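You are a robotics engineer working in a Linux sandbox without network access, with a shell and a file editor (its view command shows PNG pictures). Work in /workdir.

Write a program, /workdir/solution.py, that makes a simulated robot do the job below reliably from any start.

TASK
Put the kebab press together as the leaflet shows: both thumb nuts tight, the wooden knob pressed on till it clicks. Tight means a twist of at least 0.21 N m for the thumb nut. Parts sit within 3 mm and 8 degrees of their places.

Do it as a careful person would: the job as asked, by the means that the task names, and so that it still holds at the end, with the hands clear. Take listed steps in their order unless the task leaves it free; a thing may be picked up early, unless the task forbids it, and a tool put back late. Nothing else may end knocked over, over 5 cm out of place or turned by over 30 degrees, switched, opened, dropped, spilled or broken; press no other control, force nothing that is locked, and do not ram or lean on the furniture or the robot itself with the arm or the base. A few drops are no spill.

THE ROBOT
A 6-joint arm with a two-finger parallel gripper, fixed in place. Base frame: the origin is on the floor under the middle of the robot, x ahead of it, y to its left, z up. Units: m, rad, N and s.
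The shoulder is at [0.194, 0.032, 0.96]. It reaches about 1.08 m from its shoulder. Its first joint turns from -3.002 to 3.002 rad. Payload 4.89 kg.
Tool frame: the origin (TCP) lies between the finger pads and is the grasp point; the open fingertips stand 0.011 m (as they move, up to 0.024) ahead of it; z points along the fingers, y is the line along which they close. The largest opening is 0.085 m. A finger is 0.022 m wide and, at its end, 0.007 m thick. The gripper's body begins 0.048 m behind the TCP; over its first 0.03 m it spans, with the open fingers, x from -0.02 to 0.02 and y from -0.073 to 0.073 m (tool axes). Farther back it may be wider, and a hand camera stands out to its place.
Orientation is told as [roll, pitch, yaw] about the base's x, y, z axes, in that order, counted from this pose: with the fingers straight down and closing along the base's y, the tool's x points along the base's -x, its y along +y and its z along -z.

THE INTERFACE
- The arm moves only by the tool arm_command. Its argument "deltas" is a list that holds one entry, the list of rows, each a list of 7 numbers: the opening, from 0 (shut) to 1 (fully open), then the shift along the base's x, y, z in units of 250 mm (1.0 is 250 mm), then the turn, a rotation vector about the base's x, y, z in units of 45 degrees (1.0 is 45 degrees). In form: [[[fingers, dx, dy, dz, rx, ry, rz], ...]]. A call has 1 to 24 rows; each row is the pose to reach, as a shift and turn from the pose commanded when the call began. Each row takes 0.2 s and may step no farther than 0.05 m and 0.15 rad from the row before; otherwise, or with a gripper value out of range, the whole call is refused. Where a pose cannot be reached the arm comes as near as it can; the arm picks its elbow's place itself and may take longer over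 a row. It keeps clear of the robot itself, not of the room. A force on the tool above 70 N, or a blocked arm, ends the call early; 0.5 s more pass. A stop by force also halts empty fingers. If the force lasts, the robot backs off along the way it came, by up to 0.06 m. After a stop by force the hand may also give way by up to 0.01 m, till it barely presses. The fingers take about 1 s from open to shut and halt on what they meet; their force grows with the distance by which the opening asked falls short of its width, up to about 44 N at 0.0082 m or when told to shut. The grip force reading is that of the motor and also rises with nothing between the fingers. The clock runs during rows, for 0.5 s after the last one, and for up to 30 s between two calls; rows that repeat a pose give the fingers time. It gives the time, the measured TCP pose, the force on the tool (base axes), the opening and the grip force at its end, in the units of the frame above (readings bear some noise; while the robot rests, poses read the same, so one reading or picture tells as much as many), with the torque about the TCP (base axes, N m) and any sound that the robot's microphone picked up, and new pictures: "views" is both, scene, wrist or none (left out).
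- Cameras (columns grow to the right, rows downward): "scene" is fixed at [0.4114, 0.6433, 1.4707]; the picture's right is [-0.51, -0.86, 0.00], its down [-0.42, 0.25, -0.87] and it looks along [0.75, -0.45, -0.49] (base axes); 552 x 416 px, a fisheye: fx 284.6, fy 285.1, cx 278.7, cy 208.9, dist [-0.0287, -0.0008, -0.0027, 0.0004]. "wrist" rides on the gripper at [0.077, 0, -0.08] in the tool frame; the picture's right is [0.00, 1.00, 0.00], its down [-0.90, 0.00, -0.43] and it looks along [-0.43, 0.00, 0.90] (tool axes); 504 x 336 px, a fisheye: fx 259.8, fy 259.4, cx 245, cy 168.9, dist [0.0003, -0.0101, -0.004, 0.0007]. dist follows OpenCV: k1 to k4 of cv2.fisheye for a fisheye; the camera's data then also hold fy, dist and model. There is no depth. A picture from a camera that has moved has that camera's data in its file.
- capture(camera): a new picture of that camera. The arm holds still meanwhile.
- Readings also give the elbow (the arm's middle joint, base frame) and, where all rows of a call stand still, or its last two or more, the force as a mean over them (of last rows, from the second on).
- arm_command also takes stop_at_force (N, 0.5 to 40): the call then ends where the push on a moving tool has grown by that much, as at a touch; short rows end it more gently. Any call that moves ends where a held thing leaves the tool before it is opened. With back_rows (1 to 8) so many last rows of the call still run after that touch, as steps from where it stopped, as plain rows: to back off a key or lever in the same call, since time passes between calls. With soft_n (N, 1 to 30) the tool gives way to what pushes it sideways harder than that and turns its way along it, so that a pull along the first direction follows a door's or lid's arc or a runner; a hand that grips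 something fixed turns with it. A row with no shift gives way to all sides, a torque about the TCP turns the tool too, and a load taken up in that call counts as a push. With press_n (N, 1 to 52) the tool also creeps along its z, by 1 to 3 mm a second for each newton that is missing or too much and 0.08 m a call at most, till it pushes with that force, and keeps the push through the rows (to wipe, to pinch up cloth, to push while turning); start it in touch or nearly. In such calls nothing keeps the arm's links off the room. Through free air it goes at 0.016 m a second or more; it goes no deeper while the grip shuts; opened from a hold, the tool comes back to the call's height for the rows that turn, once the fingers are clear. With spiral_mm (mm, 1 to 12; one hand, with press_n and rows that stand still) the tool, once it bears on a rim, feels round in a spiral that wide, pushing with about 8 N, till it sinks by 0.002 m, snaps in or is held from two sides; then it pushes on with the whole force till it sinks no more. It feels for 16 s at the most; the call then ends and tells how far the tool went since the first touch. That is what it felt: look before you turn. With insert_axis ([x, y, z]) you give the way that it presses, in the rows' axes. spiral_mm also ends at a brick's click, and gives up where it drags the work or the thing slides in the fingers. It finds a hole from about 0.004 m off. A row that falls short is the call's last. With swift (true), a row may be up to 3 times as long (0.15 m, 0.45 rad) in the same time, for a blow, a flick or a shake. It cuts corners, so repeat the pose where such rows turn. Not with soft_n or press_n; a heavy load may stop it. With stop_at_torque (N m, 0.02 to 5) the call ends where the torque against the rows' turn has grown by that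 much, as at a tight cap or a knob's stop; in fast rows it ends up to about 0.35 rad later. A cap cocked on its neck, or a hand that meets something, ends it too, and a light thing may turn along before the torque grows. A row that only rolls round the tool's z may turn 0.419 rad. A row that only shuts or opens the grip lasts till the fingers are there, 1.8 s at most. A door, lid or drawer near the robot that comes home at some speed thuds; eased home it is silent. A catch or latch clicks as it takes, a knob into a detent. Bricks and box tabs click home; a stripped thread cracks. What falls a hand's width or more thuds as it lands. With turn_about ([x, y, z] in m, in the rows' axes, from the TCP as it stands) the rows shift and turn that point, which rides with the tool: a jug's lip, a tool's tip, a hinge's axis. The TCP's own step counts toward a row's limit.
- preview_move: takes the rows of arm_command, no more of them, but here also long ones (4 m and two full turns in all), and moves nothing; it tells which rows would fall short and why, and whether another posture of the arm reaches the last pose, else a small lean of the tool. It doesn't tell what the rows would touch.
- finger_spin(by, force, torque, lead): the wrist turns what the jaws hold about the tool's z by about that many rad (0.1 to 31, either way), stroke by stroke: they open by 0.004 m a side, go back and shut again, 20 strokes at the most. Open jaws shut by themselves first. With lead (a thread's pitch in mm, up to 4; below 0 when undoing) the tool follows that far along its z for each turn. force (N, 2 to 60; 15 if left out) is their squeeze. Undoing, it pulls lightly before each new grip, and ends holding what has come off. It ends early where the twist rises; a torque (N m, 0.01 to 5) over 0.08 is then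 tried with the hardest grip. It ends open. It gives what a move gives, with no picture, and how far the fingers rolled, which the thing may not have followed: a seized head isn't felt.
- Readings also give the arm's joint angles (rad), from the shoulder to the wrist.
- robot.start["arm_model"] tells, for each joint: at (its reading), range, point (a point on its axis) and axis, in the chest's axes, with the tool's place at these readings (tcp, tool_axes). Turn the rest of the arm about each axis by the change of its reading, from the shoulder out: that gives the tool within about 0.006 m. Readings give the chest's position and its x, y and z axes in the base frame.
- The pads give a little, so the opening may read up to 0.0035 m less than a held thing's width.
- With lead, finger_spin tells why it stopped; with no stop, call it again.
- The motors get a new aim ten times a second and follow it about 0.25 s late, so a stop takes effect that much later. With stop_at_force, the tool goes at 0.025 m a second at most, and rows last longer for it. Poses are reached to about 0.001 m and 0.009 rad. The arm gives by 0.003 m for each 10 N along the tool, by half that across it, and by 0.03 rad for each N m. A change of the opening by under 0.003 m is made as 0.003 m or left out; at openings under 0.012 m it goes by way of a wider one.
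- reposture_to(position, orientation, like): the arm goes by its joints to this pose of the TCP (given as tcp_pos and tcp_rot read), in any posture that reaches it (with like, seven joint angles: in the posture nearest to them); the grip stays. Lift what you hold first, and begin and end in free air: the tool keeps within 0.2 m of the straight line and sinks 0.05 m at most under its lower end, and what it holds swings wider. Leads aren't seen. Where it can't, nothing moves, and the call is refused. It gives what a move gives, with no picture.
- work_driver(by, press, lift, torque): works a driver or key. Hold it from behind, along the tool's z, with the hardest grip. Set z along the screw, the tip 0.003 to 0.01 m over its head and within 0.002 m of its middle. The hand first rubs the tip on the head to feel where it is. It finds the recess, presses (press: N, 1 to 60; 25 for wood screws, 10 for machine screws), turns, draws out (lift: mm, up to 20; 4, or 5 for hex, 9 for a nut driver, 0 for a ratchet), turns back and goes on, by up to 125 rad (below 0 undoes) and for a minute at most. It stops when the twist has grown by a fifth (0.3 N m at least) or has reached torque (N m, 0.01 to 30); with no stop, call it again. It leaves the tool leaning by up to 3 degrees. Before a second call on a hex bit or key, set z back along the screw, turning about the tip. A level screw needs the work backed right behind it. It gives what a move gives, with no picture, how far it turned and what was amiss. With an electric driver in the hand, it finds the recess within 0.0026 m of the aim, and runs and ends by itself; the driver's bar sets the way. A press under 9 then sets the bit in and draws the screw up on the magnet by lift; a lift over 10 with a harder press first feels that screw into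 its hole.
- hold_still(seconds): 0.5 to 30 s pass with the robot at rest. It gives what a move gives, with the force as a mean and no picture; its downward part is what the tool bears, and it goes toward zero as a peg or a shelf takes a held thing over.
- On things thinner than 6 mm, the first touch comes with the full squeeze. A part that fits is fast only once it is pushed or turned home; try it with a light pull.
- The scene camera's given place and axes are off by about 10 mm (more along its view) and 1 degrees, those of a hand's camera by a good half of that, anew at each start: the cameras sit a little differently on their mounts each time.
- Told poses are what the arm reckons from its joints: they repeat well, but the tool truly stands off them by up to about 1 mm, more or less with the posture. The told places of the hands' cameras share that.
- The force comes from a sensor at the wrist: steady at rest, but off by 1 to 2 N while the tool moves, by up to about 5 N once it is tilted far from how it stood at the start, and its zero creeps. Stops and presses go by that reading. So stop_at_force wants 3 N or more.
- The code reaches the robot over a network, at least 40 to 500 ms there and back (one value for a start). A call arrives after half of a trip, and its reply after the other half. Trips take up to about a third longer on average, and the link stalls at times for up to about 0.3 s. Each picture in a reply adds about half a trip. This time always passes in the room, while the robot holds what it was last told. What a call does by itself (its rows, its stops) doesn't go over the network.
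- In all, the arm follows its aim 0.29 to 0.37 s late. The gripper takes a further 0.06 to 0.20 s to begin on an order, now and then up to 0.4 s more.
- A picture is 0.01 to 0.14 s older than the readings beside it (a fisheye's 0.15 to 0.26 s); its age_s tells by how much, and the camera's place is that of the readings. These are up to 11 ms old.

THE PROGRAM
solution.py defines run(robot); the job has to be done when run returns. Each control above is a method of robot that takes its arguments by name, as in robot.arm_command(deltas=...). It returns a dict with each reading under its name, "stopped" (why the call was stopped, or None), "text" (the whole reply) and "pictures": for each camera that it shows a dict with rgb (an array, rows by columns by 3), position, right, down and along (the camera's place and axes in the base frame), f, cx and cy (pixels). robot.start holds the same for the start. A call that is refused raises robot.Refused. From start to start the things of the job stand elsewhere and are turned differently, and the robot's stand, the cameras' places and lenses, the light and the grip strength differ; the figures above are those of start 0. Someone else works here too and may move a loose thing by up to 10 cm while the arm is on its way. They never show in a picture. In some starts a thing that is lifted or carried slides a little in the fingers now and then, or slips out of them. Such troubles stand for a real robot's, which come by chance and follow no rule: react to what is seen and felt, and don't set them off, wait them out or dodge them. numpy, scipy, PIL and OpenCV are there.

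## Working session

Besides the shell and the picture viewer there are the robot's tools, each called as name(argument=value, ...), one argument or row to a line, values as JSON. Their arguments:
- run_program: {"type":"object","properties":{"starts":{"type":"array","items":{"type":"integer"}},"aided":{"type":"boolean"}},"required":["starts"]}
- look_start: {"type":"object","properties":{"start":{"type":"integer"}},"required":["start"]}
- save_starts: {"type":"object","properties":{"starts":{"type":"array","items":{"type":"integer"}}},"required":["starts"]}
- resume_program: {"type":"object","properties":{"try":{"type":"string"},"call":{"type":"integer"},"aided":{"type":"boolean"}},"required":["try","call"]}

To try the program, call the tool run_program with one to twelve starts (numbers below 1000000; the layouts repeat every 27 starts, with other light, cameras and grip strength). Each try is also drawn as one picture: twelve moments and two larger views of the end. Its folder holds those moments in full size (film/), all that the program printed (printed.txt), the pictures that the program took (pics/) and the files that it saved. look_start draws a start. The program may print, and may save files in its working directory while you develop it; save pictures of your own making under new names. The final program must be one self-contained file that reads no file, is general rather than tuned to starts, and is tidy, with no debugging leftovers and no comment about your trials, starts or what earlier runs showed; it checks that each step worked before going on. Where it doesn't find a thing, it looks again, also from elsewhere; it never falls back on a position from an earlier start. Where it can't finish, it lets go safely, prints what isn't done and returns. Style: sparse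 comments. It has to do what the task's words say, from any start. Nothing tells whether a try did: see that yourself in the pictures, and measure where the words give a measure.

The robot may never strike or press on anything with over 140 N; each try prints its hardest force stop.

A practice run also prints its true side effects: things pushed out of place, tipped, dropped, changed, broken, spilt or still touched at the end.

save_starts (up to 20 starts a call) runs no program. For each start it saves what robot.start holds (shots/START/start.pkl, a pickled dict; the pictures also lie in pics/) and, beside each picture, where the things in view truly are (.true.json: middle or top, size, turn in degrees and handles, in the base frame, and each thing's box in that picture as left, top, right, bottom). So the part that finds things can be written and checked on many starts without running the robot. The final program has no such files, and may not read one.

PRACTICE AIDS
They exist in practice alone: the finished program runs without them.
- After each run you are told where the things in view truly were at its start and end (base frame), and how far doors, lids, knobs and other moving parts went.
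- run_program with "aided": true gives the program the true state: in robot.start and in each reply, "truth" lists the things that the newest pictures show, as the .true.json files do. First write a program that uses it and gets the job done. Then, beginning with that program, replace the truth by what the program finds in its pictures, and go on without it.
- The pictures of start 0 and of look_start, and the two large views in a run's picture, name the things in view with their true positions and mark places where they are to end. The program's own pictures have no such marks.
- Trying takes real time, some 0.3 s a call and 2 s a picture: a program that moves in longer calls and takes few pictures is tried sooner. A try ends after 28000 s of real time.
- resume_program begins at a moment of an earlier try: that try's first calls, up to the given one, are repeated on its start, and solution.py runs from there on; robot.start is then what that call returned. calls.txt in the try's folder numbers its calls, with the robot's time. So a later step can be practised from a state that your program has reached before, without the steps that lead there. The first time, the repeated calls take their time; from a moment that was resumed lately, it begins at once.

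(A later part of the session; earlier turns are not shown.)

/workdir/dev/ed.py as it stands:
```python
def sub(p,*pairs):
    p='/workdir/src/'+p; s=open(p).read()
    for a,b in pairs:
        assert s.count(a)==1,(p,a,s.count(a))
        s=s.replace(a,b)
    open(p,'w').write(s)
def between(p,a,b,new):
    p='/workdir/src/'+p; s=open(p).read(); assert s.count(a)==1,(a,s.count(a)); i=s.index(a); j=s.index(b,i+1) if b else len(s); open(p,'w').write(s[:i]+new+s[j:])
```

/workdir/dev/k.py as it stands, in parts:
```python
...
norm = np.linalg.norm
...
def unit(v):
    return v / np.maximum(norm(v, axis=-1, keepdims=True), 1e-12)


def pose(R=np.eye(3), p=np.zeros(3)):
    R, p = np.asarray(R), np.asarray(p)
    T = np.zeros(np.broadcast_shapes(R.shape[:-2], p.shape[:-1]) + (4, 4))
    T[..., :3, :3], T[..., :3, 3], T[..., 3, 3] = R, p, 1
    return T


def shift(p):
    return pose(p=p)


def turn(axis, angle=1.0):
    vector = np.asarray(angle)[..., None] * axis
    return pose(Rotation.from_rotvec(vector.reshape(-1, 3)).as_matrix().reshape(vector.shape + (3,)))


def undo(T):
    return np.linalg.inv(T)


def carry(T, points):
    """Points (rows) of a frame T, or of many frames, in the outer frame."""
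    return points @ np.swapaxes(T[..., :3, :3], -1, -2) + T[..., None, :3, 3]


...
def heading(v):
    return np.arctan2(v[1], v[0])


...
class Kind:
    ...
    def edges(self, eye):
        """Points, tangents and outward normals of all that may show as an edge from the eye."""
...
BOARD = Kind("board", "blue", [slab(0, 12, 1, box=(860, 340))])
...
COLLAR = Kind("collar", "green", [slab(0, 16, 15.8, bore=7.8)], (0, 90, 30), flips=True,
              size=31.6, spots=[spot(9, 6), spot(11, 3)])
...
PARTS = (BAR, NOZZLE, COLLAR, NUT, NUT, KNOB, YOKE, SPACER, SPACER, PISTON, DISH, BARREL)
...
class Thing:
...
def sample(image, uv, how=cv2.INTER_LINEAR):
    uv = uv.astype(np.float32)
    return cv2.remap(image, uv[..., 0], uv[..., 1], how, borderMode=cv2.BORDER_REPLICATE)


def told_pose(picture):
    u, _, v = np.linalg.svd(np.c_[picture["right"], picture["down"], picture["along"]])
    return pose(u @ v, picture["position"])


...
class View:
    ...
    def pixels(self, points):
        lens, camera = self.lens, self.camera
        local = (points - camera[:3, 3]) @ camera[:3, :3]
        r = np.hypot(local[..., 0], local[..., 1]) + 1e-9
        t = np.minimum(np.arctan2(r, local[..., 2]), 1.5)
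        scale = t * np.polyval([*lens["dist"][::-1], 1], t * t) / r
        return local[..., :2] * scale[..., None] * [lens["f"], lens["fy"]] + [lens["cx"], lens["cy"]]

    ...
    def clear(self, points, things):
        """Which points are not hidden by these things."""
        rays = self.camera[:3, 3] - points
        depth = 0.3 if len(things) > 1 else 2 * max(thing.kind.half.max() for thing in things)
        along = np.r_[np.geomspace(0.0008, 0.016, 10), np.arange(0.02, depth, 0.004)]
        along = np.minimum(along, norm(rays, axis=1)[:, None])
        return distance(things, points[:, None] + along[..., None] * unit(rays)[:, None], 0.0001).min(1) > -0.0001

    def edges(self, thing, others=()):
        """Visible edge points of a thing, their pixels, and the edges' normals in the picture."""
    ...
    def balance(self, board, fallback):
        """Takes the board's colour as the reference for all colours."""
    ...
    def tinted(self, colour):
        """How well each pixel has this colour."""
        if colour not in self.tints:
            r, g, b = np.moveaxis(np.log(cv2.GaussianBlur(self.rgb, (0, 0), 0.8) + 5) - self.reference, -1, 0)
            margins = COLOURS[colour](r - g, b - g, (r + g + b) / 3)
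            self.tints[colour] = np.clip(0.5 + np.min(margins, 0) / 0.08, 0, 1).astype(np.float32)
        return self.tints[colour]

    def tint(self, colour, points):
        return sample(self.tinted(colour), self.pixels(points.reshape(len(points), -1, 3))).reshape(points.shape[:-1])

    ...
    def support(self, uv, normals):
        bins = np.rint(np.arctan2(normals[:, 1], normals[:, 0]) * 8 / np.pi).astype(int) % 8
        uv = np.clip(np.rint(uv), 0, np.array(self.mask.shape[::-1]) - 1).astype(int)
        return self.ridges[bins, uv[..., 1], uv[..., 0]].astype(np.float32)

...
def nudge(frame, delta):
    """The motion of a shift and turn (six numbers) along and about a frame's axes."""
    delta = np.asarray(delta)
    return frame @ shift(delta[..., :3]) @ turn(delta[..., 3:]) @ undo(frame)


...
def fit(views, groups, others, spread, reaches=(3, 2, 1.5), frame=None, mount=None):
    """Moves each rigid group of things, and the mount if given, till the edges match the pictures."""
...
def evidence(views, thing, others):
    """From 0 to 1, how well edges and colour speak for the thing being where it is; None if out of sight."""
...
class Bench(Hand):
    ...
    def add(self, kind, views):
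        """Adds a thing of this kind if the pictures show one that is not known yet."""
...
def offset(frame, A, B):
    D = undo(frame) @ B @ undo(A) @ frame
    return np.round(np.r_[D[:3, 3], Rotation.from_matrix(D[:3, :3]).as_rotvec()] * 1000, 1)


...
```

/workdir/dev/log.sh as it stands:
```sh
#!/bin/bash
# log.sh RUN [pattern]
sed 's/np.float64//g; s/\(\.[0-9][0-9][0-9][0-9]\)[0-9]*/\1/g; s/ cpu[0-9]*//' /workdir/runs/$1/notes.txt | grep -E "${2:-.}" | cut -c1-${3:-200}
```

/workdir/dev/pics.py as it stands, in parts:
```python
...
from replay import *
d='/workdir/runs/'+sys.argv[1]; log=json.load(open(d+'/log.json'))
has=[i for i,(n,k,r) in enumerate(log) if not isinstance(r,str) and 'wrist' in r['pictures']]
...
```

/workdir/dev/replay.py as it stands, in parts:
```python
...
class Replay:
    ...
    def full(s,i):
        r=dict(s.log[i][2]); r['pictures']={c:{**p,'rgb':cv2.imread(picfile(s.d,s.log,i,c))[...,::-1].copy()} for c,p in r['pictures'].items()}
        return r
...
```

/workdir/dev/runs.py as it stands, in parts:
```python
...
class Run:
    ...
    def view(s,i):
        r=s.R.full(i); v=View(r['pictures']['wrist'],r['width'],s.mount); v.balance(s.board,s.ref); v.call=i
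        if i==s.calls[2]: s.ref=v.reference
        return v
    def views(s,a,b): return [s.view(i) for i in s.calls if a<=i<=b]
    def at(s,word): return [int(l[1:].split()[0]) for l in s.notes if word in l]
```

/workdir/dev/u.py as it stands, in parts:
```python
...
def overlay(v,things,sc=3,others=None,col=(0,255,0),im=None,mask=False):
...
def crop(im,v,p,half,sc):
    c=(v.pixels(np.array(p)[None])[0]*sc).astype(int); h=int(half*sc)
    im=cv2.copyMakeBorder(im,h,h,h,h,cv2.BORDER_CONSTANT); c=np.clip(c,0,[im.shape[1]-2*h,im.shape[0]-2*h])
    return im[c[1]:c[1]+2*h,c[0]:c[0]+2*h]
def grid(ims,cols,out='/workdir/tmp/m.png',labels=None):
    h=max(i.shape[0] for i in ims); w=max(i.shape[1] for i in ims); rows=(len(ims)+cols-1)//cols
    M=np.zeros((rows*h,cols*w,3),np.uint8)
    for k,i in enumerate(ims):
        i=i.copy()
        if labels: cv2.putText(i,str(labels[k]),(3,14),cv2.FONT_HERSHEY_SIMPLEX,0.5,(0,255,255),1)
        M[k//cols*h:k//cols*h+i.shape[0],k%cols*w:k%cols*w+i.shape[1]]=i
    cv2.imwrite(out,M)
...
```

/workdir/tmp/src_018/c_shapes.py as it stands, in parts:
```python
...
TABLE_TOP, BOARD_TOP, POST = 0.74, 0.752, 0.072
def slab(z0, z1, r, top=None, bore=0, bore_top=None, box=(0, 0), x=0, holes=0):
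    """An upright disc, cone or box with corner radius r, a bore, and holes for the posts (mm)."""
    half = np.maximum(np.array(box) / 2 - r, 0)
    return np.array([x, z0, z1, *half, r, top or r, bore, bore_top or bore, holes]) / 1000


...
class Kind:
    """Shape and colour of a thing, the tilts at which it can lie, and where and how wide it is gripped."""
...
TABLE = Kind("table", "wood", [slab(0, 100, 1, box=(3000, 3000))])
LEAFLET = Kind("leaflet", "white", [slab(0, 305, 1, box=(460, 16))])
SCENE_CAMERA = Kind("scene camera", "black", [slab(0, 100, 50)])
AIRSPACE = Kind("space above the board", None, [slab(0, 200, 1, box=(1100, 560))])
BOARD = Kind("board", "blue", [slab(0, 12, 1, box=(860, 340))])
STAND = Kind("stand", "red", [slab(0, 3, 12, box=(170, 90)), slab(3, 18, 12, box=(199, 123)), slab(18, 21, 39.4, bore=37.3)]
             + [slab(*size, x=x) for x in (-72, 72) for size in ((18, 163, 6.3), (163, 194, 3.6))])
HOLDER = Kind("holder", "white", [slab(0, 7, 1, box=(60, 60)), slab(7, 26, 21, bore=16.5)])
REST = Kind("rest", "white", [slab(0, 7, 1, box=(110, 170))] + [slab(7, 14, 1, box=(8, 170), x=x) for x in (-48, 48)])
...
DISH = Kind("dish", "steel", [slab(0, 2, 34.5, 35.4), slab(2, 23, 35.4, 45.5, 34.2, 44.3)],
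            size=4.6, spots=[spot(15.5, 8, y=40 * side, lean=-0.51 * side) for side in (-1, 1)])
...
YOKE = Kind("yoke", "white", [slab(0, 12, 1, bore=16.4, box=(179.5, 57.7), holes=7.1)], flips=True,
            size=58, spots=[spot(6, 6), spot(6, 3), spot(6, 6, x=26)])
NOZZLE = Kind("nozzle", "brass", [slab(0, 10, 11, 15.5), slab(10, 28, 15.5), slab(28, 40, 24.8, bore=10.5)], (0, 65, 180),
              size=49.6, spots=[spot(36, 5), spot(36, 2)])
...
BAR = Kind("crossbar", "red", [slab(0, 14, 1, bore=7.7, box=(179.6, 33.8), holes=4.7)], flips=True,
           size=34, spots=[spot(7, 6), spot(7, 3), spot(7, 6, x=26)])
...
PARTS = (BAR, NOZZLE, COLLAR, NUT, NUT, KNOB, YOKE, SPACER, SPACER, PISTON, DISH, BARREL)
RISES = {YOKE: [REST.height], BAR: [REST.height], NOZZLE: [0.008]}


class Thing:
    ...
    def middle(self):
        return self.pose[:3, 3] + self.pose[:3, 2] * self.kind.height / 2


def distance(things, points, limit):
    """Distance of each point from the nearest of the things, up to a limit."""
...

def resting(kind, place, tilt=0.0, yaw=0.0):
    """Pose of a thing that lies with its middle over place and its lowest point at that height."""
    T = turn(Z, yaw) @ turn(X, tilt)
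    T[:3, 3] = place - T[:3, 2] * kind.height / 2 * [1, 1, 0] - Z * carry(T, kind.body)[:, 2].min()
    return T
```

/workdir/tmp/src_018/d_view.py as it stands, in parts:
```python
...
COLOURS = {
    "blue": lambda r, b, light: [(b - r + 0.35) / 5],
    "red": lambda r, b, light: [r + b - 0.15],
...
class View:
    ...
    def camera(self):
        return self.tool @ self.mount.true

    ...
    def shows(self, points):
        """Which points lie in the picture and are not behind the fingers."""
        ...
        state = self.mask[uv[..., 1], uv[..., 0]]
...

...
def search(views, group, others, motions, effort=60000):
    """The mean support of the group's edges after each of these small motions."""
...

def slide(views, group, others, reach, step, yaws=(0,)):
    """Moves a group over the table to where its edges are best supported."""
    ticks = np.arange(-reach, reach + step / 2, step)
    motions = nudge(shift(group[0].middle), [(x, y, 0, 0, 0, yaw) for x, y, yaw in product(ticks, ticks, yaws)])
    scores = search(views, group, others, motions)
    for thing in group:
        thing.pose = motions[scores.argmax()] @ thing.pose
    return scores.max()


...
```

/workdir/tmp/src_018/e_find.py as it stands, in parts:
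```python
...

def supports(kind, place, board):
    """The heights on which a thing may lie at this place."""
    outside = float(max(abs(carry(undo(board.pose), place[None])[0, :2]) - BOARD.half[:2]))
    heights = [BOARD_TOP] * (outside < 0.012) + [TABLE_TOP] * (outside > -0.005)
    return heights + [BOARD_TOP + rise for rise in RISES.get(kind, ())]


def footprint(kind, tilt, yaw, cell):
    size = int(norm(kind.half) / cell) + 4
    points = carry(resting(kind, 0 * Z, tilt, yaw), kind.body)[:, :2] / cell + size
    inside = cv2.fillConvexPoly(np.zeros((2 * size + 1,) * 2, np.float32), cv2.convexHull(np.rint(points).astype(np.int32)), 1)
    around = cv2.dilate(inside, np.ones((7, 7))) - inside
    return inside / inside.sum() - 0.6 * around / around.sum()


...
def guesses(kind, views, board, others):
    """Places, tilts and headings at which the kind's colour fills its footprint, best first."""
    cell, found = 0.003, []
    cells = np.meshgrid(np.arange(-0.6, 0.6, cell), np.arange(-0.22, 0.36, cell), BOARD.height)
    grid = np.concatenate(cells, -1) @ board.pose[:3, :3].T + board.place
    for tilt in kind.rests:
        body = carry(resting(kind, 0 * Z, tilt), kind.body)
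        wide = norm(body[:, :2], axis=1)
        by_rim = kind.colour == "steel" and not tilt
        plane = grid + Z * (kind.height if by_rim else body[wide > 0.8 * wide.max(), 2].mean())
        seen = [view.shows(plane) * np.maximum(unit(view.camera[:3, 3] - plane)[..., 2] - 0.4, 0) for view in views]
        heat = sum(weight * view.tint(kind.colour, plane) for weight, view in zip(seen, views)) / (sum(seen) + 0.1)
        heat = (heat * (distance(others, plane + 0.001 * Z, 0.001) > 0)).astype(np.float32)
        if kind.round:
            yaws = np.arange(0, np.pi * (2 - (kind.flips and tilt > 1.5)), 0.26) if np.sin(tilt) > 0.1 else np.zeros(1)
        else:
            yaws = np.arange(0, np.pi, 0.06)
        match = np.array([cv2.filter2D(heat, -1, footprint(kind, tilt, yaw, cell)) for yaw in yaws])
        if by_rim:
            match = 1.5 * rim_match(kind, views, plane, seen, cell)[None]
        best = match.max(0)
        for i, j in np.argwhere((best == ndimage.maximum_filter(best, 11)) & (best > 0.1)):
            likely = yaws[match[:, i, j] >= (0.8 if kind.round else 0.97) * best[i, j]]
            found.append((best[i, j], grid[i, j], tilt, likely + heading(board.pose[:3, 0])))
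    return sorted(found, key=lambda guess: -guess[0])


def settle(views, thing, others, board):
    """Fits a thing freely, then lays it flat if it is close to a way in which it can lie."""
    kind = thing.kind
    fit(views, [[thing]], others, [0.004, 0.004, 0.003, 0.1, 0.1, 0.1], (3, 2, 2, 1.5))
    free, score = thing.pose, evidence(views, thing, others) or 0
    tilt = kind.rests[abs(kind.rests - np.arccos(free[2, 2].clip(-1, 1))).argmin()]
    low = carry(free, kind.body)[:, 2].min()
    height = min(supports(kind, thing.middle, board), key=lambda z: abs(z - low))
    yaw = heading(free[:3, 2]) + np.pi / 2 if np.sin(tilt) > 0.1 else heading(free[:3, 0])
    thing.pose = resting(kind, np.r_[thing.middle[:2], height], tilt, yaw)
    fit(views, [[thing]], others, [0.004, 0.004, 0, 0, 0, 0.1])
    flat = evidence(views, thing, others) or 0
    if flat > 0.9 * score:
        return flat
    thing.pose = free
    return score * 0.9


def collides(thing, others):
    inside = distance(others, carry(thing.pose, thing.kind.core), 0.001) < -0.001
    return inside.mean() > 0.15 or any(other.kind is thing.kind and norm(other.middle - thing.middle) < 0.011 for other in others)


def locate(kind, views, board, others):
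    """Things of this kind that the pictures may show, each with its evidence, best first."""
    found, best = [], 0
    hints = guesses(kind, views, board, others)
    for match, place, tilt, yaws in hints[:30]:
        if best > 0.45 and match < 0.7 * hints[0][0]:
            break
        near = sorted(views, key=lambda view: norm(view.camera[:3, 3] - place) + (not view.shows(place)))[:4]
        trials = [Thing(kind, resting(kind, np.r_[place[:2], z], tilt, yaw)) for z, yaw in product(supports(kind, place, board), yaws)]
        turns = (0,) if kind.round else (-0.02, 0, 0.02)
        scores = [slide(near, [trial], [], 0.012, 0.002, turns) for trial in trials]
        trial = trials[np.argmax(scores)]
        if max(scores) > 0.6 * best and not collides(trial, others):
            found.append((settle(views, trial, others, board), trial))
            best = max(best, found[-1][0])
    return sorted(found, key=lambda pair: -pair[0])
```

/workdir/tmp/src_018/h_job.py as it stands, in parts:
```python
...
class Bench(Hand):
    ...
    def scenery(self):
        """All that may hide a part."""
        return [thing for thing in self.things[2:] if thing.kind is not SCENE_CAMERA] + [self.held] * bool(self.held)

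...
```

View /workdir/tmp/m.png

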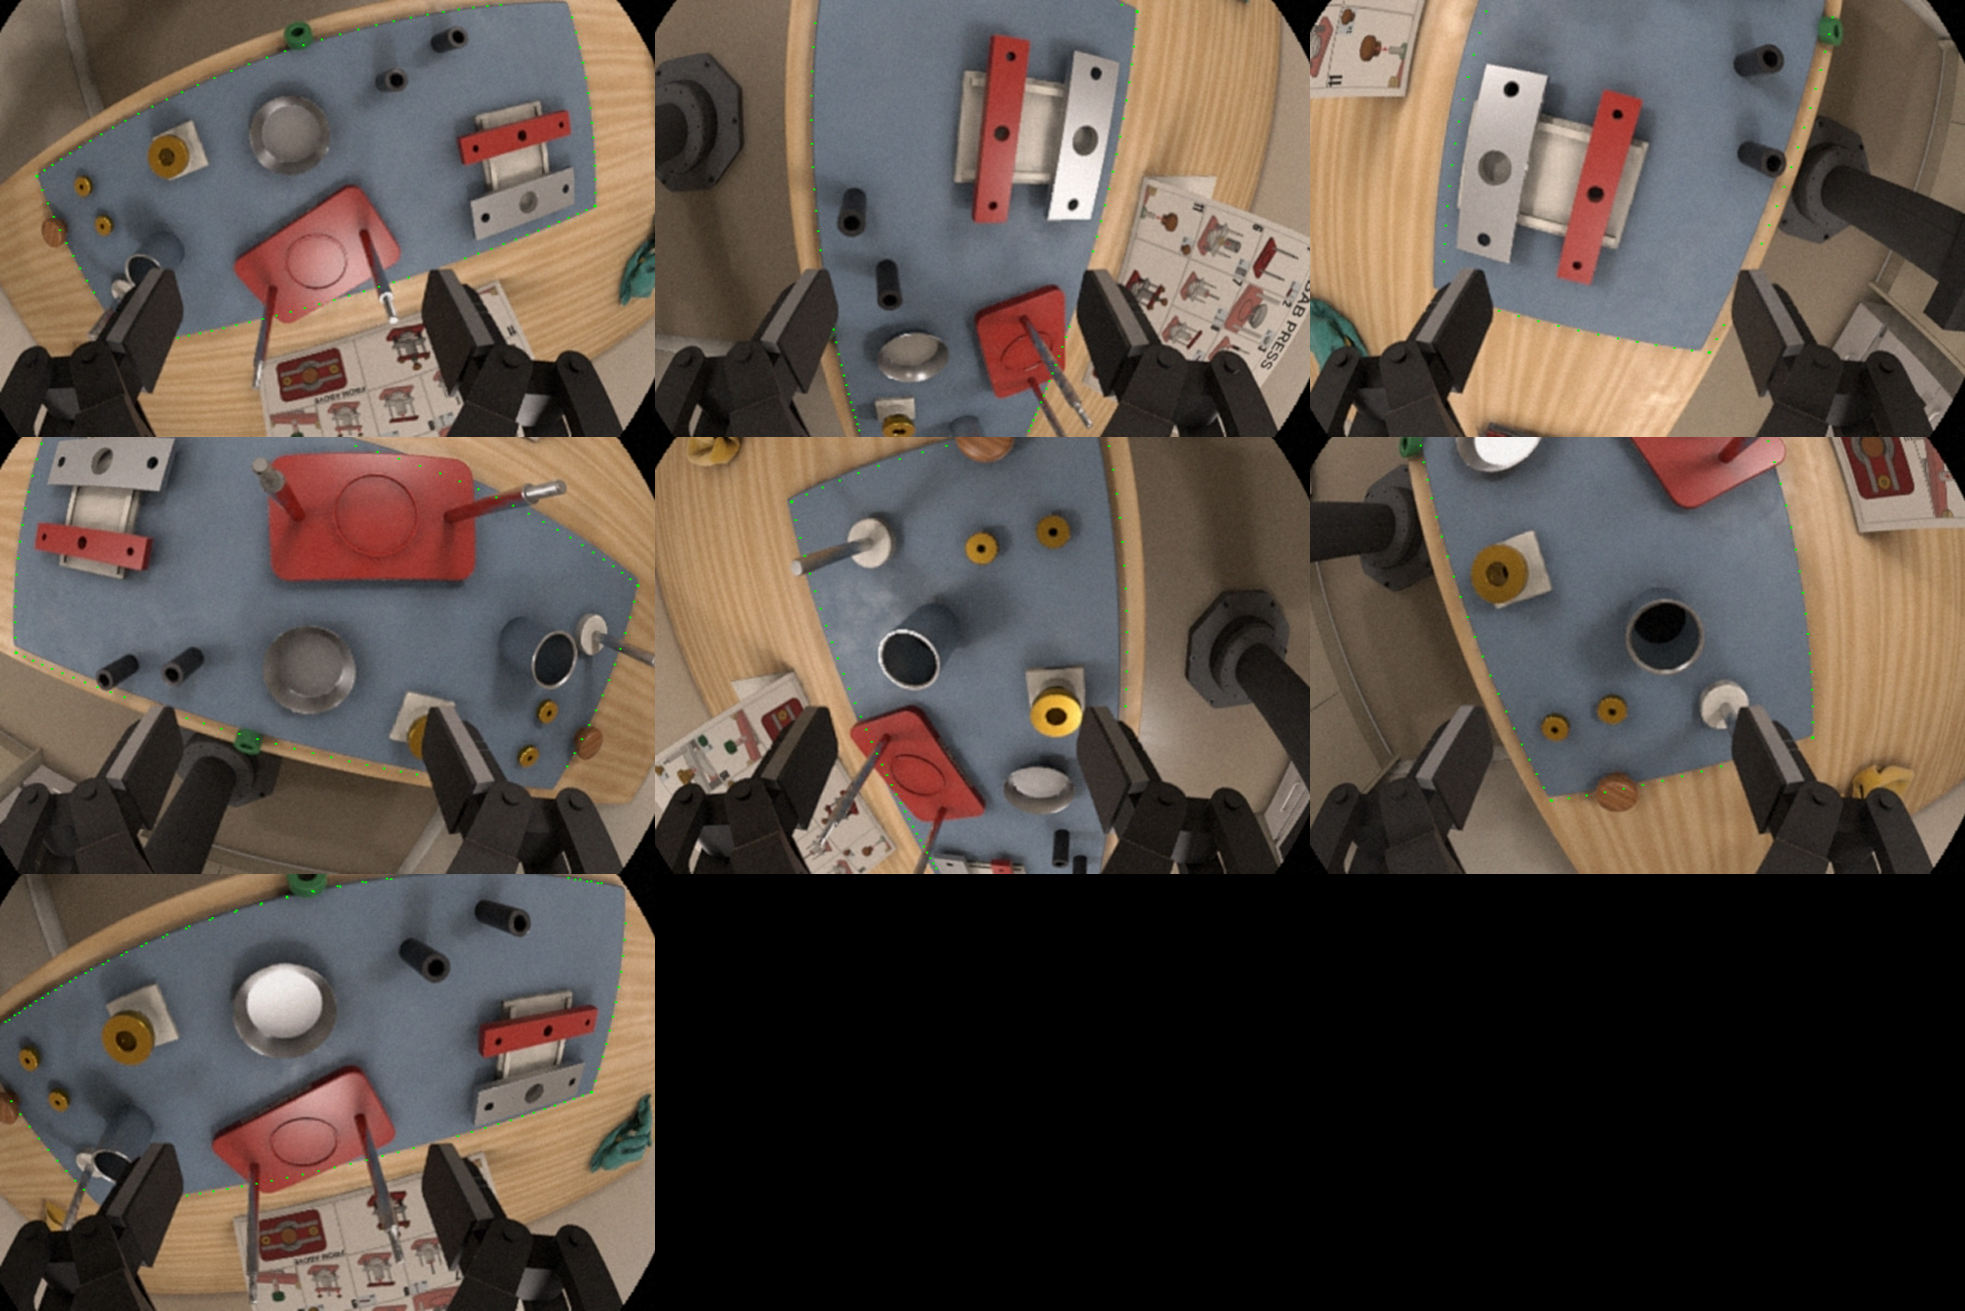

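```bash
cd /workdir/dev && export OMP_NUM_THREADS=1 OPENBLAS_NUM_THREADS=1; cat > t14.py <<'E'
"""board-only calibration on the first tour of each run, with random mount errors"""
from runs import *
rng=np.random.default_rng(1); bad=0; n=0
for name in sorted(os.listdir('/workdir/runs')):
    if not os.path.exists('/workdir/runs/'+name+'/notes.txt') or name[:3]>'018': continue
    R=Run(name); true=R.mount.true.copy(); first=R.at('locate')[0]; V=R.views(1,first)[-7:]; out=[]
    for k in range(5):
        R.mount.true=true@nudge(np.eye(4),rng.normal(size=6)*([.007]*3+[.012]*3)) if k else R.mount.told.copy()
        b=Thing(BOARD,R.board.pose@nudge(np.eye(4),rng.normal(size=6)*[.01,.012,0,0,0,.012]))
        for v in V: v.balance(b,R.ref)
        fit(V,[[b]],[],[.02,.02,0,0,0,.05],eval(sys.argv[1]),mount=R.mount)
        e=norm(offset(true,true,R.mount.true)[:3]); bad+=e>4; n+=1
        out.append('%.0f/%.2f'%(e,evidence(V,b,[])))
    print(name,*out)
    if name=='018_start9': grid([cv2.merge([(v.tinted('blue')*255).astype(np.uint8)]*3) for v in V],3)
print(bad,n)
E
python3 t14.py "(20,14,10,7,6,3,3,2,2)"
```

```text
017_start12 2/0.55 2/0.55 23/0.42 22/0.34 3/0.55
017_start17 2/0.55 1/0.55 2/0.55 2/0.55 2/0.55
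017_start20 2/0.54 2/0.54 2/0.54 2/0.54 2/0.54
017_start3 2/0.55 2/0.55 2/0.55 20/0.37 2/0.55
017_start7 2/0.56 3/0.56 3/0.56 3/0.56 3/0.56
017_start9 9/0.55 8/0.55 8/0.55 8/0.54 8/0.55
018_start11 2/0.58 2/0.58 2/0.58 2/0.58 2/0.58
018_start14 2/0.57 2/0.57 2/0.57 2/0.57 2/0.57
018_start16 2/0.55 2/0.54 2/0.54 2/0.54 2/0.54
018_start17 2/0.55 2/0.55 2/0.55 1/0.55 15/0.37
018_start4 4/0.51 4/0.51 4/0.51 19/0.38 4/0.51
018_start6 2/0.59 2/0.59 3/0.58 2/0.59 3/0.59
018_start8 2/0.57 21/0.35 19/0.34 2/0.57 21/0.35
018_start9 20/0.40 3/0.56 4/0.56 23/0.33 4/0.56
15 70
```

View /workdir/tmp/m.png

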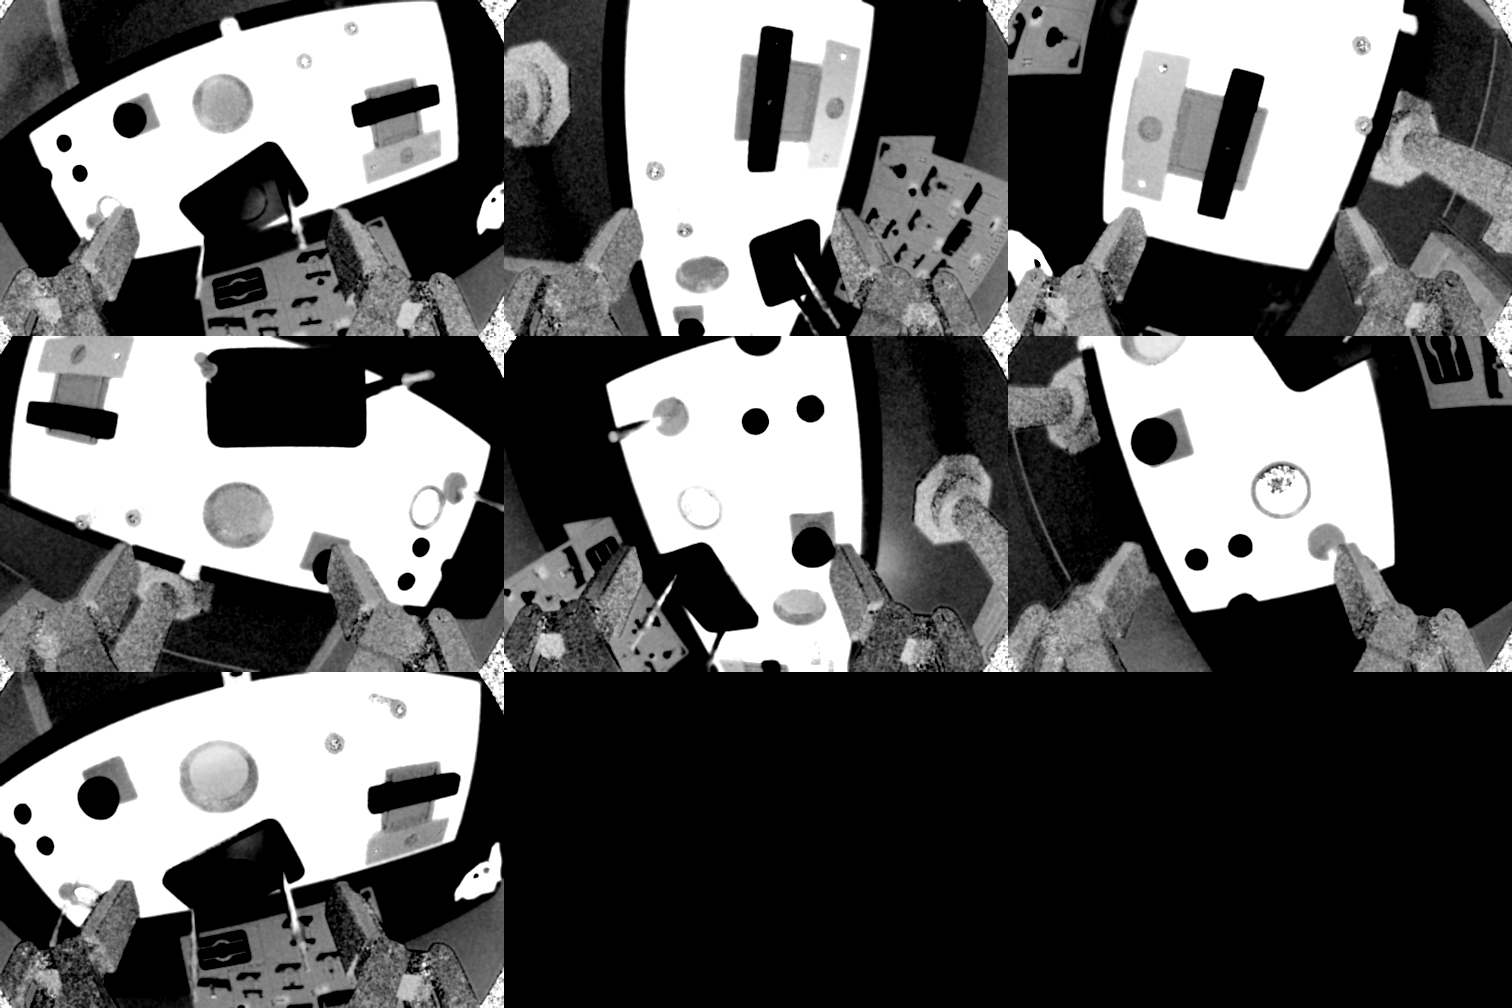

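```bash
cd /workdir/dev && export OMP_NUM_THREADS=1 OPENBLAS_NUM_THREADS=1; python3 - <<'E'
from ed import *
sub('d_view.py',("[(b - r + 0.35) / 5]","[(b - r + 0.18) / 2]"))
E
sed -i 's/range(5)/range(9)/; /018_start9/d' t14.py; python3 t14.py "(30,20,14,10,7,6,3,3,2,2)"
```

```text
017_start12 4/0.55 4/0.55 4/0.55 4/0.55 4/0.55 4/0.55 4/0.55 4/0.55 4/0.55
017_start17 3/0.55 3/0.55 3/0.55 3/0.55 3/0.55 3/0.55 3/0.55 3/0.55 4/0.55
017_start20 2/0.54 3/0.54 2/0.54 2/0.54 2/0.54 2/0.54 2/0.54 2/0.54 2/0.54
017_start3 3/0.55 3/0.55 3/0.55 3/0.55 3/0.55 2/0.55 3/0.55 2/0.55 3/0.55
017_start7 3/0.56 3/0.56 3/0.56 4/0.56 4/0.56 3/0.56 3/0.56 3/0.56 3/0.56
017_start9 8/0.55 7/0.55 7/0.55 8/0.55 7/0.55 8/0.55 7/0.55 7/0.55 7/0.55
018_start11 3/0.58 3/0.58 3/0.58 3/0.58 3/0.58 3/0.58 3/0.58 3/0.58 3/0.58
018_start14 3/0.57 3/0.57 3/0.57 3/0.57 4/0.56 3/0.57 3/0.56 3/0.57 3/0.57
018_start16 3/0.54 3/0.54 3/0.54 3/0.54 3/0.54 3/0.54 3/0.54 3/0.54 3/0.54
018_start17 3/0.54 3/0.55 3/0.54 3/0.54 3/0.54 3/0.55 3/0.55 3/0.55 3/0.55
018_start4 4/0.51 4/0.51 4/0.51 4/0.51 4/0.51 4/0.51 4/0.51 4/0.51 4/0.51
018_start6 3/0.59 3/0.59 3/0.58 3/0.58 2/0.59 3/0.59 3/0.59 3/0.58 3/0.59
018_start8 3/0.56 3/0.56 3/0.56 3/0.56 3/0.56 3/0.56 3/0.56 3/0.56 3/0.56
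018_start9 4/0.56 4/0.56 4/0.56 4/0.56 4/0.56 4/0.56 4/0.56 4/0.56 4/0.56
16 126
```

```bash
cd /workdir/dev && export OMP_NUM_THREADS=1 OPENBLAS_NUM_THREADS=1; python3 - <<'E'
from ed import *
sub('c_shapes.py',
('''SCENE_CAMERA = Kind("scene camera", "black", [slab(0, 100, 50)])
AIRSPACE = Kind("space above the board", None, [slab(0, 200, 1, box=(1100, 560))])
''','''AIRSPACE = Kind("space above the board", None, [slab(0, 200, 1, box=(1100, 560))])
FENCE = Kind("ends of the workspace", None, [slab(0, 1000, 1, box=(400, 900), x=x) for x in (-900, 900)])
'''),
('''RISES = {YOKE: [REST.height], BAR: [REST.height], NOZZLE: [0.008]}
''','''RISES = {YOKE: [REST.height], BAR: [REST.height], NOZZLE: [0.008]}
DECKS = {BOARD: 0.012, STAND: 0.018, REST: 0.007, HOLDER: 0.007, YOKE: 0.012, BAR: 0.014, DISH: 0.002}
'''),
('''def resting(kind, place, tilt=0.0, yaw=0.0):''','''def terrain(things, places):
    """Height of the topmost level face at each place."""
    heights = np.full(places.shape[:-1], TABLE_TOP)
    for thing in things:
        if thing.kind in DECKS and abs(thing.pose[2, 2]) > 0.99:
            z = thing.middle[2] - thing.kind.height / 2 + DECKS[thing.kind]
            inside = distance([thing], places * [1, 1, 0] + (z - 0.001) * Z, 0.001) < 0
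            heights[inside] = np.maximum(heights[inside], z)
    return heights


def resting(kind, place, tilt=0.0, yaw=0.0, slope=0.0):'''),
("T = turn(Z, yaw) @ turn(X, tilt)\n","T = turn(Z, yaw) @ turn(Y, slope) @ turn(X, tilt)\n"))
between('e_find.py','def supports(','def footprint(','''def supports(kind, place, ground, radius=0.012):
    """The heights on which a thing may lie at this place."""
    ring = place + radius * turn(Z, np.arange(8) * np.pi / 4)[:, :3, 0]
    return np.unique(np.round([*terrain(ground, np.vstack([ring, place])), *(BOARD_TOP + rise for rise in RISES.get(kind, ()))], 4))


''')
sub('e_find.py',("""    grid = np.concatenate(cells, -1) @ board.pose[:3, :3].T + board.place
""","""    grid = np.concatenate(cells, -1) @ board.pose[:3, :3].T + board.place
    grid[..., 2] = terrain([board, *others], grid)
"""))
between('e_find.py','def settle(',None,'''def settle(views, thing, others, board):
    """Fits a thing freely, then lays it flat if it is close to a way in which it can lie; gives its evidence."""
    kind = thing.kind
    fit(views, [[thing]], others, [0.004, 0.004, 0.003, 0.1, 0.1, 0.1], (3, 2, 2, 1.5))
    free, score = thing.pose, evidence(views, thing, others) or 0
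    body = carry(free, kind.body)
    tilt = kind.rests[abs(kind.rests - np.arccos(free[2, 2].clip(-1, 1))).argmin()]
    height = min(supports(kind, thing.middle, [board, *others], 0.02), key=lambda z: abs(z - body[:, 2].min()))
    yaw = heading(free[:3, 2]) + np.pi / 2 if np.sin(tilt) > 0.1 else heading(free[:3, 0])
    thing.pose = resting(kind, np.r_[thing.middle[:2], height], tilt, yaw)
    fit(views, [[thing]], others, [0.004, 0.004, 0, 0, 0, 0.1])
    flat = evidence(views, thing, others) or 0
    close = norm(thing.pose[:3, 2] - free[:3, 2]) < 0.07 and abs(body[:, 2].min() - height) < 0.004
    if flat > (0.75 if close else 0.9) * score:
        return flat
    thing.pose = free
    return score * 0.9


def collides(thing, others):
    inside = distance(others, carry(thing.pose, thing.kind.core), 0.001) < -0.001
    return inside.mean() > 0.15 or any(other.kind is thing.kind and norm(other.middle - thing.middle) < 0.011 for other in others)


def nearest(views, place, count):
    return sorted(views, key=lambda view: norm(view.camera[:3, 3] - place) + (not view.shows(place)))[:count]


def leaning(kind, views, place, yaws, board, others):
    """The likeliest poses of a thing that leans on something near this place."""
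    if kind.round:
        attitudes = [(tilt, yaw, 0) for tilt in np.arange(0.25, 1.6 if kind.flips else 3.1, 0.25)
                     for yaw in np.linspace(0, 2 * np.pi, int(24 * np.sin(tilt)) + 2, endpoint=False)]
    else:
        attitudes = product(np.arange(-1.2, 1.7, 0.4), yaws[0] + np.array([-0.12, 0, 0.12]), np.arange(-0.7, 0.71, 0.14))
    heights = supports(kind, place, [board, *others], kind.half.max())[:3]
    trials = [Thing(kind, resting(kind, np.r_[place[:2], z], *attitude)) for attitude, z in product(attitudes, heights)]
    scores = [slide(views, [trial], [], 0.021, 0.003, effort=15000) for trial in trials]
    trials = [trials[i] for i in np.argsort(scores)[::-1] if not collides(trials[i], others)][:12]
    random = np.random.default_rng(0)
    for trial, scale in product(trials, (1, 0.6, 0.3)):
        motions = nudge(shift(trial.middle), random.normal(size=(1000, 6)) * np.repeat([0.003, 0.08], 3) * scale)
        trial.pose = motions[search(views, [trial], others, motions).argmax()] @ trial.pose
    return sorted(trials, key=lambda trial: -(evidence(views, trial, others) or 0))[:4]


def locate(kind, views, board, others, near=None):
    """Things of this kind that the pictures may show, each with its evidence, best first; near a place, also leaning ones."""
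    found, best = [], 0
    hints = [hint for hint in guesses(kind, views, board, others) if near is None or norm(hint[1][:2] - near[:2]) < 0.08]
    for match, place, tilt, yaws in hints[:30]:
        if best > 0.45 and match < 0.7 * hints[0][0]:
            break
        heights = supports(kind, place, [board, *others])
        trials = [Thing(kind, resting(kind, np.r_[place[:2], z], tilt, yaw)) for z, yaw in product(heights, yaws)]
        turns = (0,) if kind.round else (-0.02, 0, 0.02)
        scores = [slide(nearest(views, place, 4), [trial], [], 0.012, 0.002, turns) for trial in trials]
        trial = trials[np.argmax(scores)]
        if max(scores) > 0.6 * best and not collides(trial, others):
            found.append((settle(views, trial, others, board), trial))
            best = max(best, found[-1][0])
    if near is not None and hints and best < 0.42:
        _, place, _, yaws = hints[0]
        trials = leaning(kind, nearest(views, place, 3), place, yaws, board, others)
        found += [(settle(views, trial, others, board), trial) for trial in trials]
    return sorted(found, key=lambda pair: -pair[0])
''')
sub('d_view.py',("def slide(views, group, others, reach, step, yaws=(0,)):","def slide(views, group, others, reach, step, yaws=(0,), effort=60000):"),("scores = search(views, group, others, motions)\n    for thing","scores = search(views, group, others, motions, effort)\n    for thing"))
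sub('h_job.py',("[thing for thing in self.things[2:] if thing.kind is not SCENE_CAMERA]","[thing for thing in self.things if thing.kind not in (TABLE, BOARD, FENCE, AIRSPACE)]"))
E
for r in 018_start6 018_start14 017_start7 017_start12; do echo == $r; ./log.sh $r 'locate|seek|TROUBLE' 120 | tail -n +14 | awk '{ if ($0 ~ /tt([1-9]|[1-8][0-9]|1[0-7][0-9])$/) print }' | head -7; done
```

```text
== 018_start6
== 018_start14
[188 615s] locate 0.3 dish [ 0.3345 -0.4345  0.7635] t0 err[-2.5 10.5 -8.5] tt15
[198 660s] seek 0.31 dish [ 0.3319 -0.4354  0.7635] t0 err[-5.1  9.6 -8.5] tt15
[204 680s] locate 0.25 dish [ 0.3361 -0.4433  0.7635] t0 err[-0.9  1.7 -8.5] tt15
[204 680s] seek 0.21 dish [ 0.3189 -0.7758  0.7635] t0 err[ -18.1 -330.8   -8.5] tt15
[212 710s] locate 0.29 dish [ 0.3223 -0.4977  0.7635] t0 err[-14.7 -52.7  -8.5] tt15
[212 710s] seek 0.19 dish [-0.0238 -0.6161  0.7515] t0 err[-360.8 -171.1  -20.5] tt15
== 017_start7
[165 474s] locate yoke 0.51 yoke [ 0.664  -0.2948  0.7712] t8 err[1.  0.2 0.2] tt8
[172 492s] locate yoke 0.24 yoke [ 0.6643 -0.2943  0.772 ] t0 err[1.3 0.7 1. ] tt8
[180 515s] locate yoke 0.5 yoke [ 0.664  -0.2947  0.7708] t9 err[ 1.   0.3 -0.2] tt8
[196 550s] locate yoke 0.38 yoke [ 0.7046 -0.2025  0.772 ] t0 err[-1.4  2.5  4. ] tt159
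== 017_start12
[107 303s] locate yoke 0.35 yoke [ 0.6174 -0.0662  0.772 ] t0 err[ 0.4 -2.2 -0. ] tt31
[114 323s] locate yoke 0.24 yoke [ 0.6169 -0.0682  0.772 ] t0 err[-0.1 -4.2 -0. ] tt31
[122 347s] locate yoke 0.42 yoke [ 0.4072 -0.4604  0.7729] t13 err[-209.8 -396.4    0.9] tt31
[134 377s] locate yoke 0.45 yoke [ 0.613  -0.0639  0.758 ] t0 err[ -4.    0.1 -14. ] tt31
[143 400s] locate yoke 0.36 yoke [ 0.6174 -0.0668  0.772 ] t0 err[ 0.4 -2.8 -0. ] tt31
```

```bash
cd /workdir/dev && export OMP_NUM_THREADS=1 OPENBLAS_NUM_THREADS=1; cat >> runs.py <<'E'
    def world(s,i):
        """name -> latest truth entries up to call i"""
        W={}
        for j in range(i+1):
            r=s.log[j][2]
            if isinstance(r,str): continue
            t=r.get('truth') or []; t=t.get('things',[]) if isinstance(t,dict) else t
            for n in {x['name'] for x in t}:
                new=[x for x in t if x['name']==n]; old=W.get(n,[])
                if len(new)<len(old): new=new+[max(old,key=lambda o:norm(np.subtract(o['centre'],new[0]['centre'])))]
                W[n]=new
        return [x for l in W.values() for x in l]
    def thing(s,t):
        k=KINDS.get(t['name']) or (REST if 'rest' in t['name'] else None)
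        return k and Thing(k,resting(k,np.array([*t['centre'][:2],t['foot_top_z'][0]]),np.radians(t['tilt']),np.radians(t['yaw'])))
E
cat > t15.py <<'E'
"""leaning parts corpus: python3 t15.py part parts [runs..]"""
from runs import *
part,parts=int(sys.argv[1]),int(sys.argv[2]); cases=[]
for name in sys.argv[3:] or sorted(os.listdir('/workdir/runs')):
    if not os.path.exists('/workdir/runs/'+name+'/notes.txt') or not os.path.exists('/workdir/runs/'+name+'/log.json'): continue
    try: R=Run(name)
    except Exception: continue
    seen={}
    for a,b,c in zip(R.calls,R.calls[1:],R.calls[2:]):
        if c-a>8: continue
        for t in R.log[c][2].get('truth') or []:
            k=KINDS.get(t['name'])
            if k not in PARTS or min(abs(np.degrees(k.rests[:2] if k is COLLAR else k.rests)-min(t['tilt'],180-t['tilt'] if k.flips else 999)))<5: continue
            P=[R.log[i][2]['pictures']['wrist'] for i in (a,b,c)]
            d=[np.subtract(t['centre'],p['position']) for p in P]
            key=(t['name'],*np.round(t['centre'],2))
            if all(.17<norm(x)<.3 and unit(x)@p['along']>.96 for x,p in zip(d,P)) and seen.get(key,0)<2 and norm(d[0]-d[2])>.1:
                seen[key]=seen.get(key,0)+1; cases.append((name,(a,b,c),t))
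ims=[]
for name,calls,t in cases[part::parts]:
    R=Run(name); V=[R.view(i) for i in calls]; k=KINDS[t['name']]
    others=[x for w in R.world(calls[2]) if norm(np.subtract(w['centre'],t['centre']))>1e-3 and w['tilt']%180<3 and (x:=R.thing(w))]
    t0=time.time(); F=locate(k,V,R.board,others,near=np.add(t['centre'],[.008,-.005,0]))
    print(name,calls,t['name'],t['centre'],'tt',t['tilt'],'%.0fs'%(time.time()-t0),' | '.join('%.2f e%.0f t%.0f'%(s,1000*norm(x.middle-t['centre']),np.degrees(np.arccos(x.pose[2,2].clip(-1,1)))) for s,x in F[:5]),flush=True)
    ims+=[crop(overlay(v,[x for _,x in F[:1]],1.5,others),v,t['centre'],90,1.5) for v in V[:2]]
grid(ims,6,'/workdir/tmp/m%d.png'%part)
E
python3 -c "import u"; (python3 t15.py 0 2 > ../tmp/a.txt 2>&1 & sleep 3; python3 t15.py 1 2 > ../tmp/b.txt 2>&1; wait); cat ../tmp/a.txt ../tmp/b.txt
```

```text
017_start12 (110, 112, 114) wide yoke [0.617, -0.064, 0.772] tt 31 12s 0.49 e1 t32 | 0.49 e1 t32 | 0.49 e1 t32 | 0.40 e2 t26 | 0.23 e2 t0
018_start11 (86, 88, 90) black spacer [0.792, -0.249, 0.773] tt 110 5s 0.43 e1 t70 | 0.43 e1 t70 | 0.42 e1 t70 | 0.34 e9 t90 | 0.28 e9 t90
018_start14 (200, 202, 204) steel dish [0.337, -0.445, 0.772] tt 15 15s 0.40 e1 t15 | 0.40 e1 t15 | 0.39 e1 t15 | 0.29 e7 t3 | 0.25 e9 t0
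Traceback (most recent call last):
  File "/workdir/dev/t15.py", line 22, in <module>
    others=[x for w in R.world(calls[2]) if norm(np.subtract(w['centre'],t['centre']))>1e-3 and w['tilt']%180<3 and (x:=R.thing(w))]
                                                                                                ~^^^^^^^^
KeyError: 'tilt'
017_start7 (168, 170, 172) wide yoke [0.663, -0.295, 0.771] tt 8 12s 0.54 e1 t9 | 0.54 e1 t9 | 0.54 e1 t9 | 0.54 e1 t9 | 0.30 e1 t0
Traceback (most recent call last):
  File "/workdir/dev/t15.py", line 22, in <module>
    others=[x for w in R.world(calls[2]) if norm(np.subtract(w['centre'],t['centre']))>1e-3 and w['tilt']%180<3 and (x:=R.thing(w))]
                                                                                                ~^^^^^^^^
KeyError: 'tilt'
```

```bash
cd /workdir/dev && export OMP_NUM_THREADS=1 OPENBLAS_NUM_THREADS=1; sed -i "s/w\['tilt'\]%180<3/w.get('tilt',9)%180<3/" t15.py; (python3 t15.py 0 2 > ../tmp/a.txt 2>&1 & sleep 3; python3 t15.py 1 2 > ../tmp/b.txt 2>&1; wait); cat ../tmp/a.txt ../tmp/b.txt; ./log.sh 018_start6 'locate|seek|TROUBLE|DROP' 120 | tail -n +14 | head -24
```

```text
017_start12 (110, 112, 114) wide yoke [0.617, -0.064, 0.772] tt 31 11s 0.49 e1 t32 | 0.49 e1 t32 | 0.49 e1 t32 | 0.40 e2 t26 | 0.23 e2 t0
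018_start11 (86, 88, 90) black spacer [0.792, -0.249, 0.773] tt 110 5s 0.43 e1 t70 | 0.43 e1 t70 | 0.42 e1 t70 | 0.34 e9 t90 | 0.28 e9 t90
018_start14 (200, 202, 204) steel dish [0.337, -0.445, 0.772] tt 15 14s 0.40 e1 t15 | 0.40 e1 t15 | 0.39 e1 t15 | 0.29 e7 t3 | 0.25 e9 t0
018_start9 (394, 396, 398) steel dish [0.781, -0.288, 0.777] tt 24 15s 0.37 e2 t24 | 0.36 e2 t24 | 0.36 e2 t24 | 0.34 e2 t23 | 0.23 e15 t0
017_start7 (168, 170, 172) wide yoke [0.663, -0.295, 0.771] tt 8 11s 0.54 e1 t9 | 0.54 e1 t9 | 0.54 e1 t9 | 0.54 e1 t9 | 0.30 e1 t0
018_start11 (127, 130, 132) black spacer [0.792, -0.249, 0.773] tt 110 5s 0.43 e1 t70 | 0.43 e1 t70 | 0.43 e1 t70 | 0.43 e1 t70 | 0.31 e9 t90
018_start9 (305, 307, 309) steel dish [0.781, -0.288, 0.777] tt 24 14s 0.37 e1 t24 | 0.37 e1 t24 | 0.36 e1 t24 | 0.36 e1 t24 | 0.23 e15 t0
[129 356s] DROP barrel [ 0.7764 -0.2679  1.0807]
[131 360s] TROUBLE the barrel slipped
[131 360s] TROUBLE in empty_hand the barrel slipped
[157 436s] locate 0.23 barrel [ 0.4653 -0.452   0.769 ] t90 err[-300.7 -195.   -38. ] tt0
[168 493s] seek 0.23 barrel [0.754  0.0262 0.781 ] t90 err[-12.  283.2 -26. ] tt0
[175 526s] locate 0.29 barrel [ 0.4856 -0.1221  0.769 ] t90 err[-280.4  134.9  -38. ] tt0
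[175 526s] seek 0.21 barrel [ 0.7718 -0.2667  0.7895] t0 err[  5.8  -9.7 -17.5] tt0
[182 551s] locate 0.37 barrel [0.7774 0.0032 0.781 ] t90 err[ 11.4 260.2 -26. ] tt0
[188 574s] locate 0.28 barrel [ 0.4847 -0.0601  0.769 ] t90 err[-281.3  196.9  -38. ] tt0
[198 612s] seek 0.25 barrel [0.7438 0.0264 0.781 ] t90 err[-22.2 283.4 -26. ] tt0
[205 643s] locate 0.34 barrel [ 0.4851 -0.1212  0.769 ] t90 err[-280.9  135.8  -38. ] tt0
[212 668s] locate 0.27 barrel [0.7369 0.0413 0.781 ] t90 err[-29.1 298.3 -26. ] tt0
[222 705s] seek 0.23 barrel [ 0.4741 -0.5004  0.769 ] t90 err[-291.9 -243.4  -38. ] tt0
[228 734s] locate 0.23 barrel [ 0.5729 -0.3715  0.781 ] t90 err[-193.1 -114.5  -26. ] tt0
[228 734s] seek 0.23 barrel [0.743  0.0264 0.781 ] t90 err[-23.  283.4 -26. ] tt0
[235 758s] locate 0.32 barrel [ 0.486  -0.1204  0.769 ] t90 err[-280.   136.6  -38. ] tt0
[242 782s] locate 0.21 barrel [0.7398 0.0419 0.7829] t90 err[-26.2 298.9 -24.1] tt0
[251 817s] seek 0.25 barrel [0.7445 0.0261 0.781 ] t90 err[-21.5 283.1 -26. ] tt0
[258 851s] locate 0.28 barrel [ 0.4847 -0.0466  0.769 ] t90 err[-281.3  210.4  -38. ] tt0
[258 851s] seek 0.21 barrel [ 0.4735 -0.4791  0.769 ] t90 err[-292.5 -222.1  -38. ] tt0
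[265 878s] locate 0.2 barrel [ 0.5746 -0.3598  0.781 ] t90 err[-191.4 -102.8  -26. ] tt0
[276 919s] seek 0.27 barrel [ 0.7656 -0.2338  0.7895] t0 err[ -0.4  23.2 -17.5] tt0
[282 945s] locate 0.25 barrel [0.7327 0.0313 0.781 ] t90 err[-33.3 288.3 -26. ] tt0
[282 945s] seek 0.26 barrel [ 0.5779 -0.3694  0.781 ] t90 err[-188.1 -112.4  -26. ] tt0
```

```bash
cd /workdir/dev && export OMP_NUM_THREADS=1 OPENBLAS_NUM_THREADS=1; cat > t16.py <<'E'
"""labelled hypotheses for the evidence formula"""
from runs import *
part=int(sys.argv[1]); rng=np.random.default_rng(part); out=[]
names=[n for n in sorted(os.listdir('/workdir/runs')) if n[:3] in ('017','018') and n!='017_start9'][part::2]
for name in names:
    R=Run(name); tri=[]
    for a,b,c in zip(R.calls,R.calls[1:],R.calls[2:]):
        P=[R.log[i][2]['pictures']['wrist'] for i in (a,b,c)]
        A=sum(np.eye(3)-np.outer(p['along'],p['along']) for p in P); m=np.linalg.lstsq(A,sum((np.eye(3)-np.outer(p['along'],p['along']))@p['position'] for p in P),rcond=None)[0]
        if c-a<=8 and all(.12<norm(m-p['position'])<.3 and unit(m-p['position'])@p['along']>.98 for p in P) and m[2]<.83 and norm(np.subtract(P[0]['position'],P[2]['position']))>.1: tri.append((a,b,c))
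    for calls in [tri[i] for i in rng.permutation(len(tri))[:7]]:
        V=[R.view(i) for i in calls]; W=R.world(calls[2])
        for k in set(PARTS):
            mine=[w for w in W if KINDS.get(w['name']) is k]
            others=[x for w in W if w not in mine and w.get('tilt',9)%180<3 and (x:=R.thing(w))]
            for s,x in locate(k,V,R.board,others)[:5]:
                e=min([norm(x.middle-w['centre']) for w in mine] or [-1]); f=[]
                for v in V:
                    P,uv,n=v.edges(x,others); c=carry(x.pose,k.core); c=c[v.shows(c)]; c=c[v.clear(c,others)] if len(c) else c
                    body=v.pixels(carry(x.pose,k.body)); hull=cv2.convexHull(body.astype(np.float32)); mask=cv2.fillConvexPoly(np.zeros(v.mask.shape,np.uint8),np.rint(hull).astype(np.int32),1)
                    halo=(cv2.dilate(mask,np.ones((11,11)))>cv2.dilate(mask,np.ones((5,5))))&(v.mask==2)
                    glare=sample(v.rgb,v.pixels(c)[None])[0,:,:2].min(1)>248 if len(c) else np.zeros(0)
                    f.append(dict(sup=v.support(uv,n),n=n,uv=uv,P=carry(undo(x.pose),P),tint=v.tint(k.colour,c) if len(c) else np.zeros(0),glare=glare,blue=v.tint('blue',c) if len(c) else np.zeros(0),halo=v.tinted(k.colour)[halo]))
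                out.append(dict(run=name,calls=calls,kind=k.name,score=s,err=e,tilt=x.pose[2,2],mid=x.middle,f=f,dist=np.mean([norm(v.camera[:3,3]-x.middle) for v in V])))
    pickle.dump(out,open('/workdir/tmp/hyp%d.pkl'%part,'wb'))
E
(python3 t16.py 0 > ../tmp/a.txt 2>&1 &) ; sleep 4; (python3 t16.py 1 > ../tmp/b.txt 2>&1 &); sleep 20; cat ../tmp/a.txt ../tmp/b.txt
```

```text
(no output)
```

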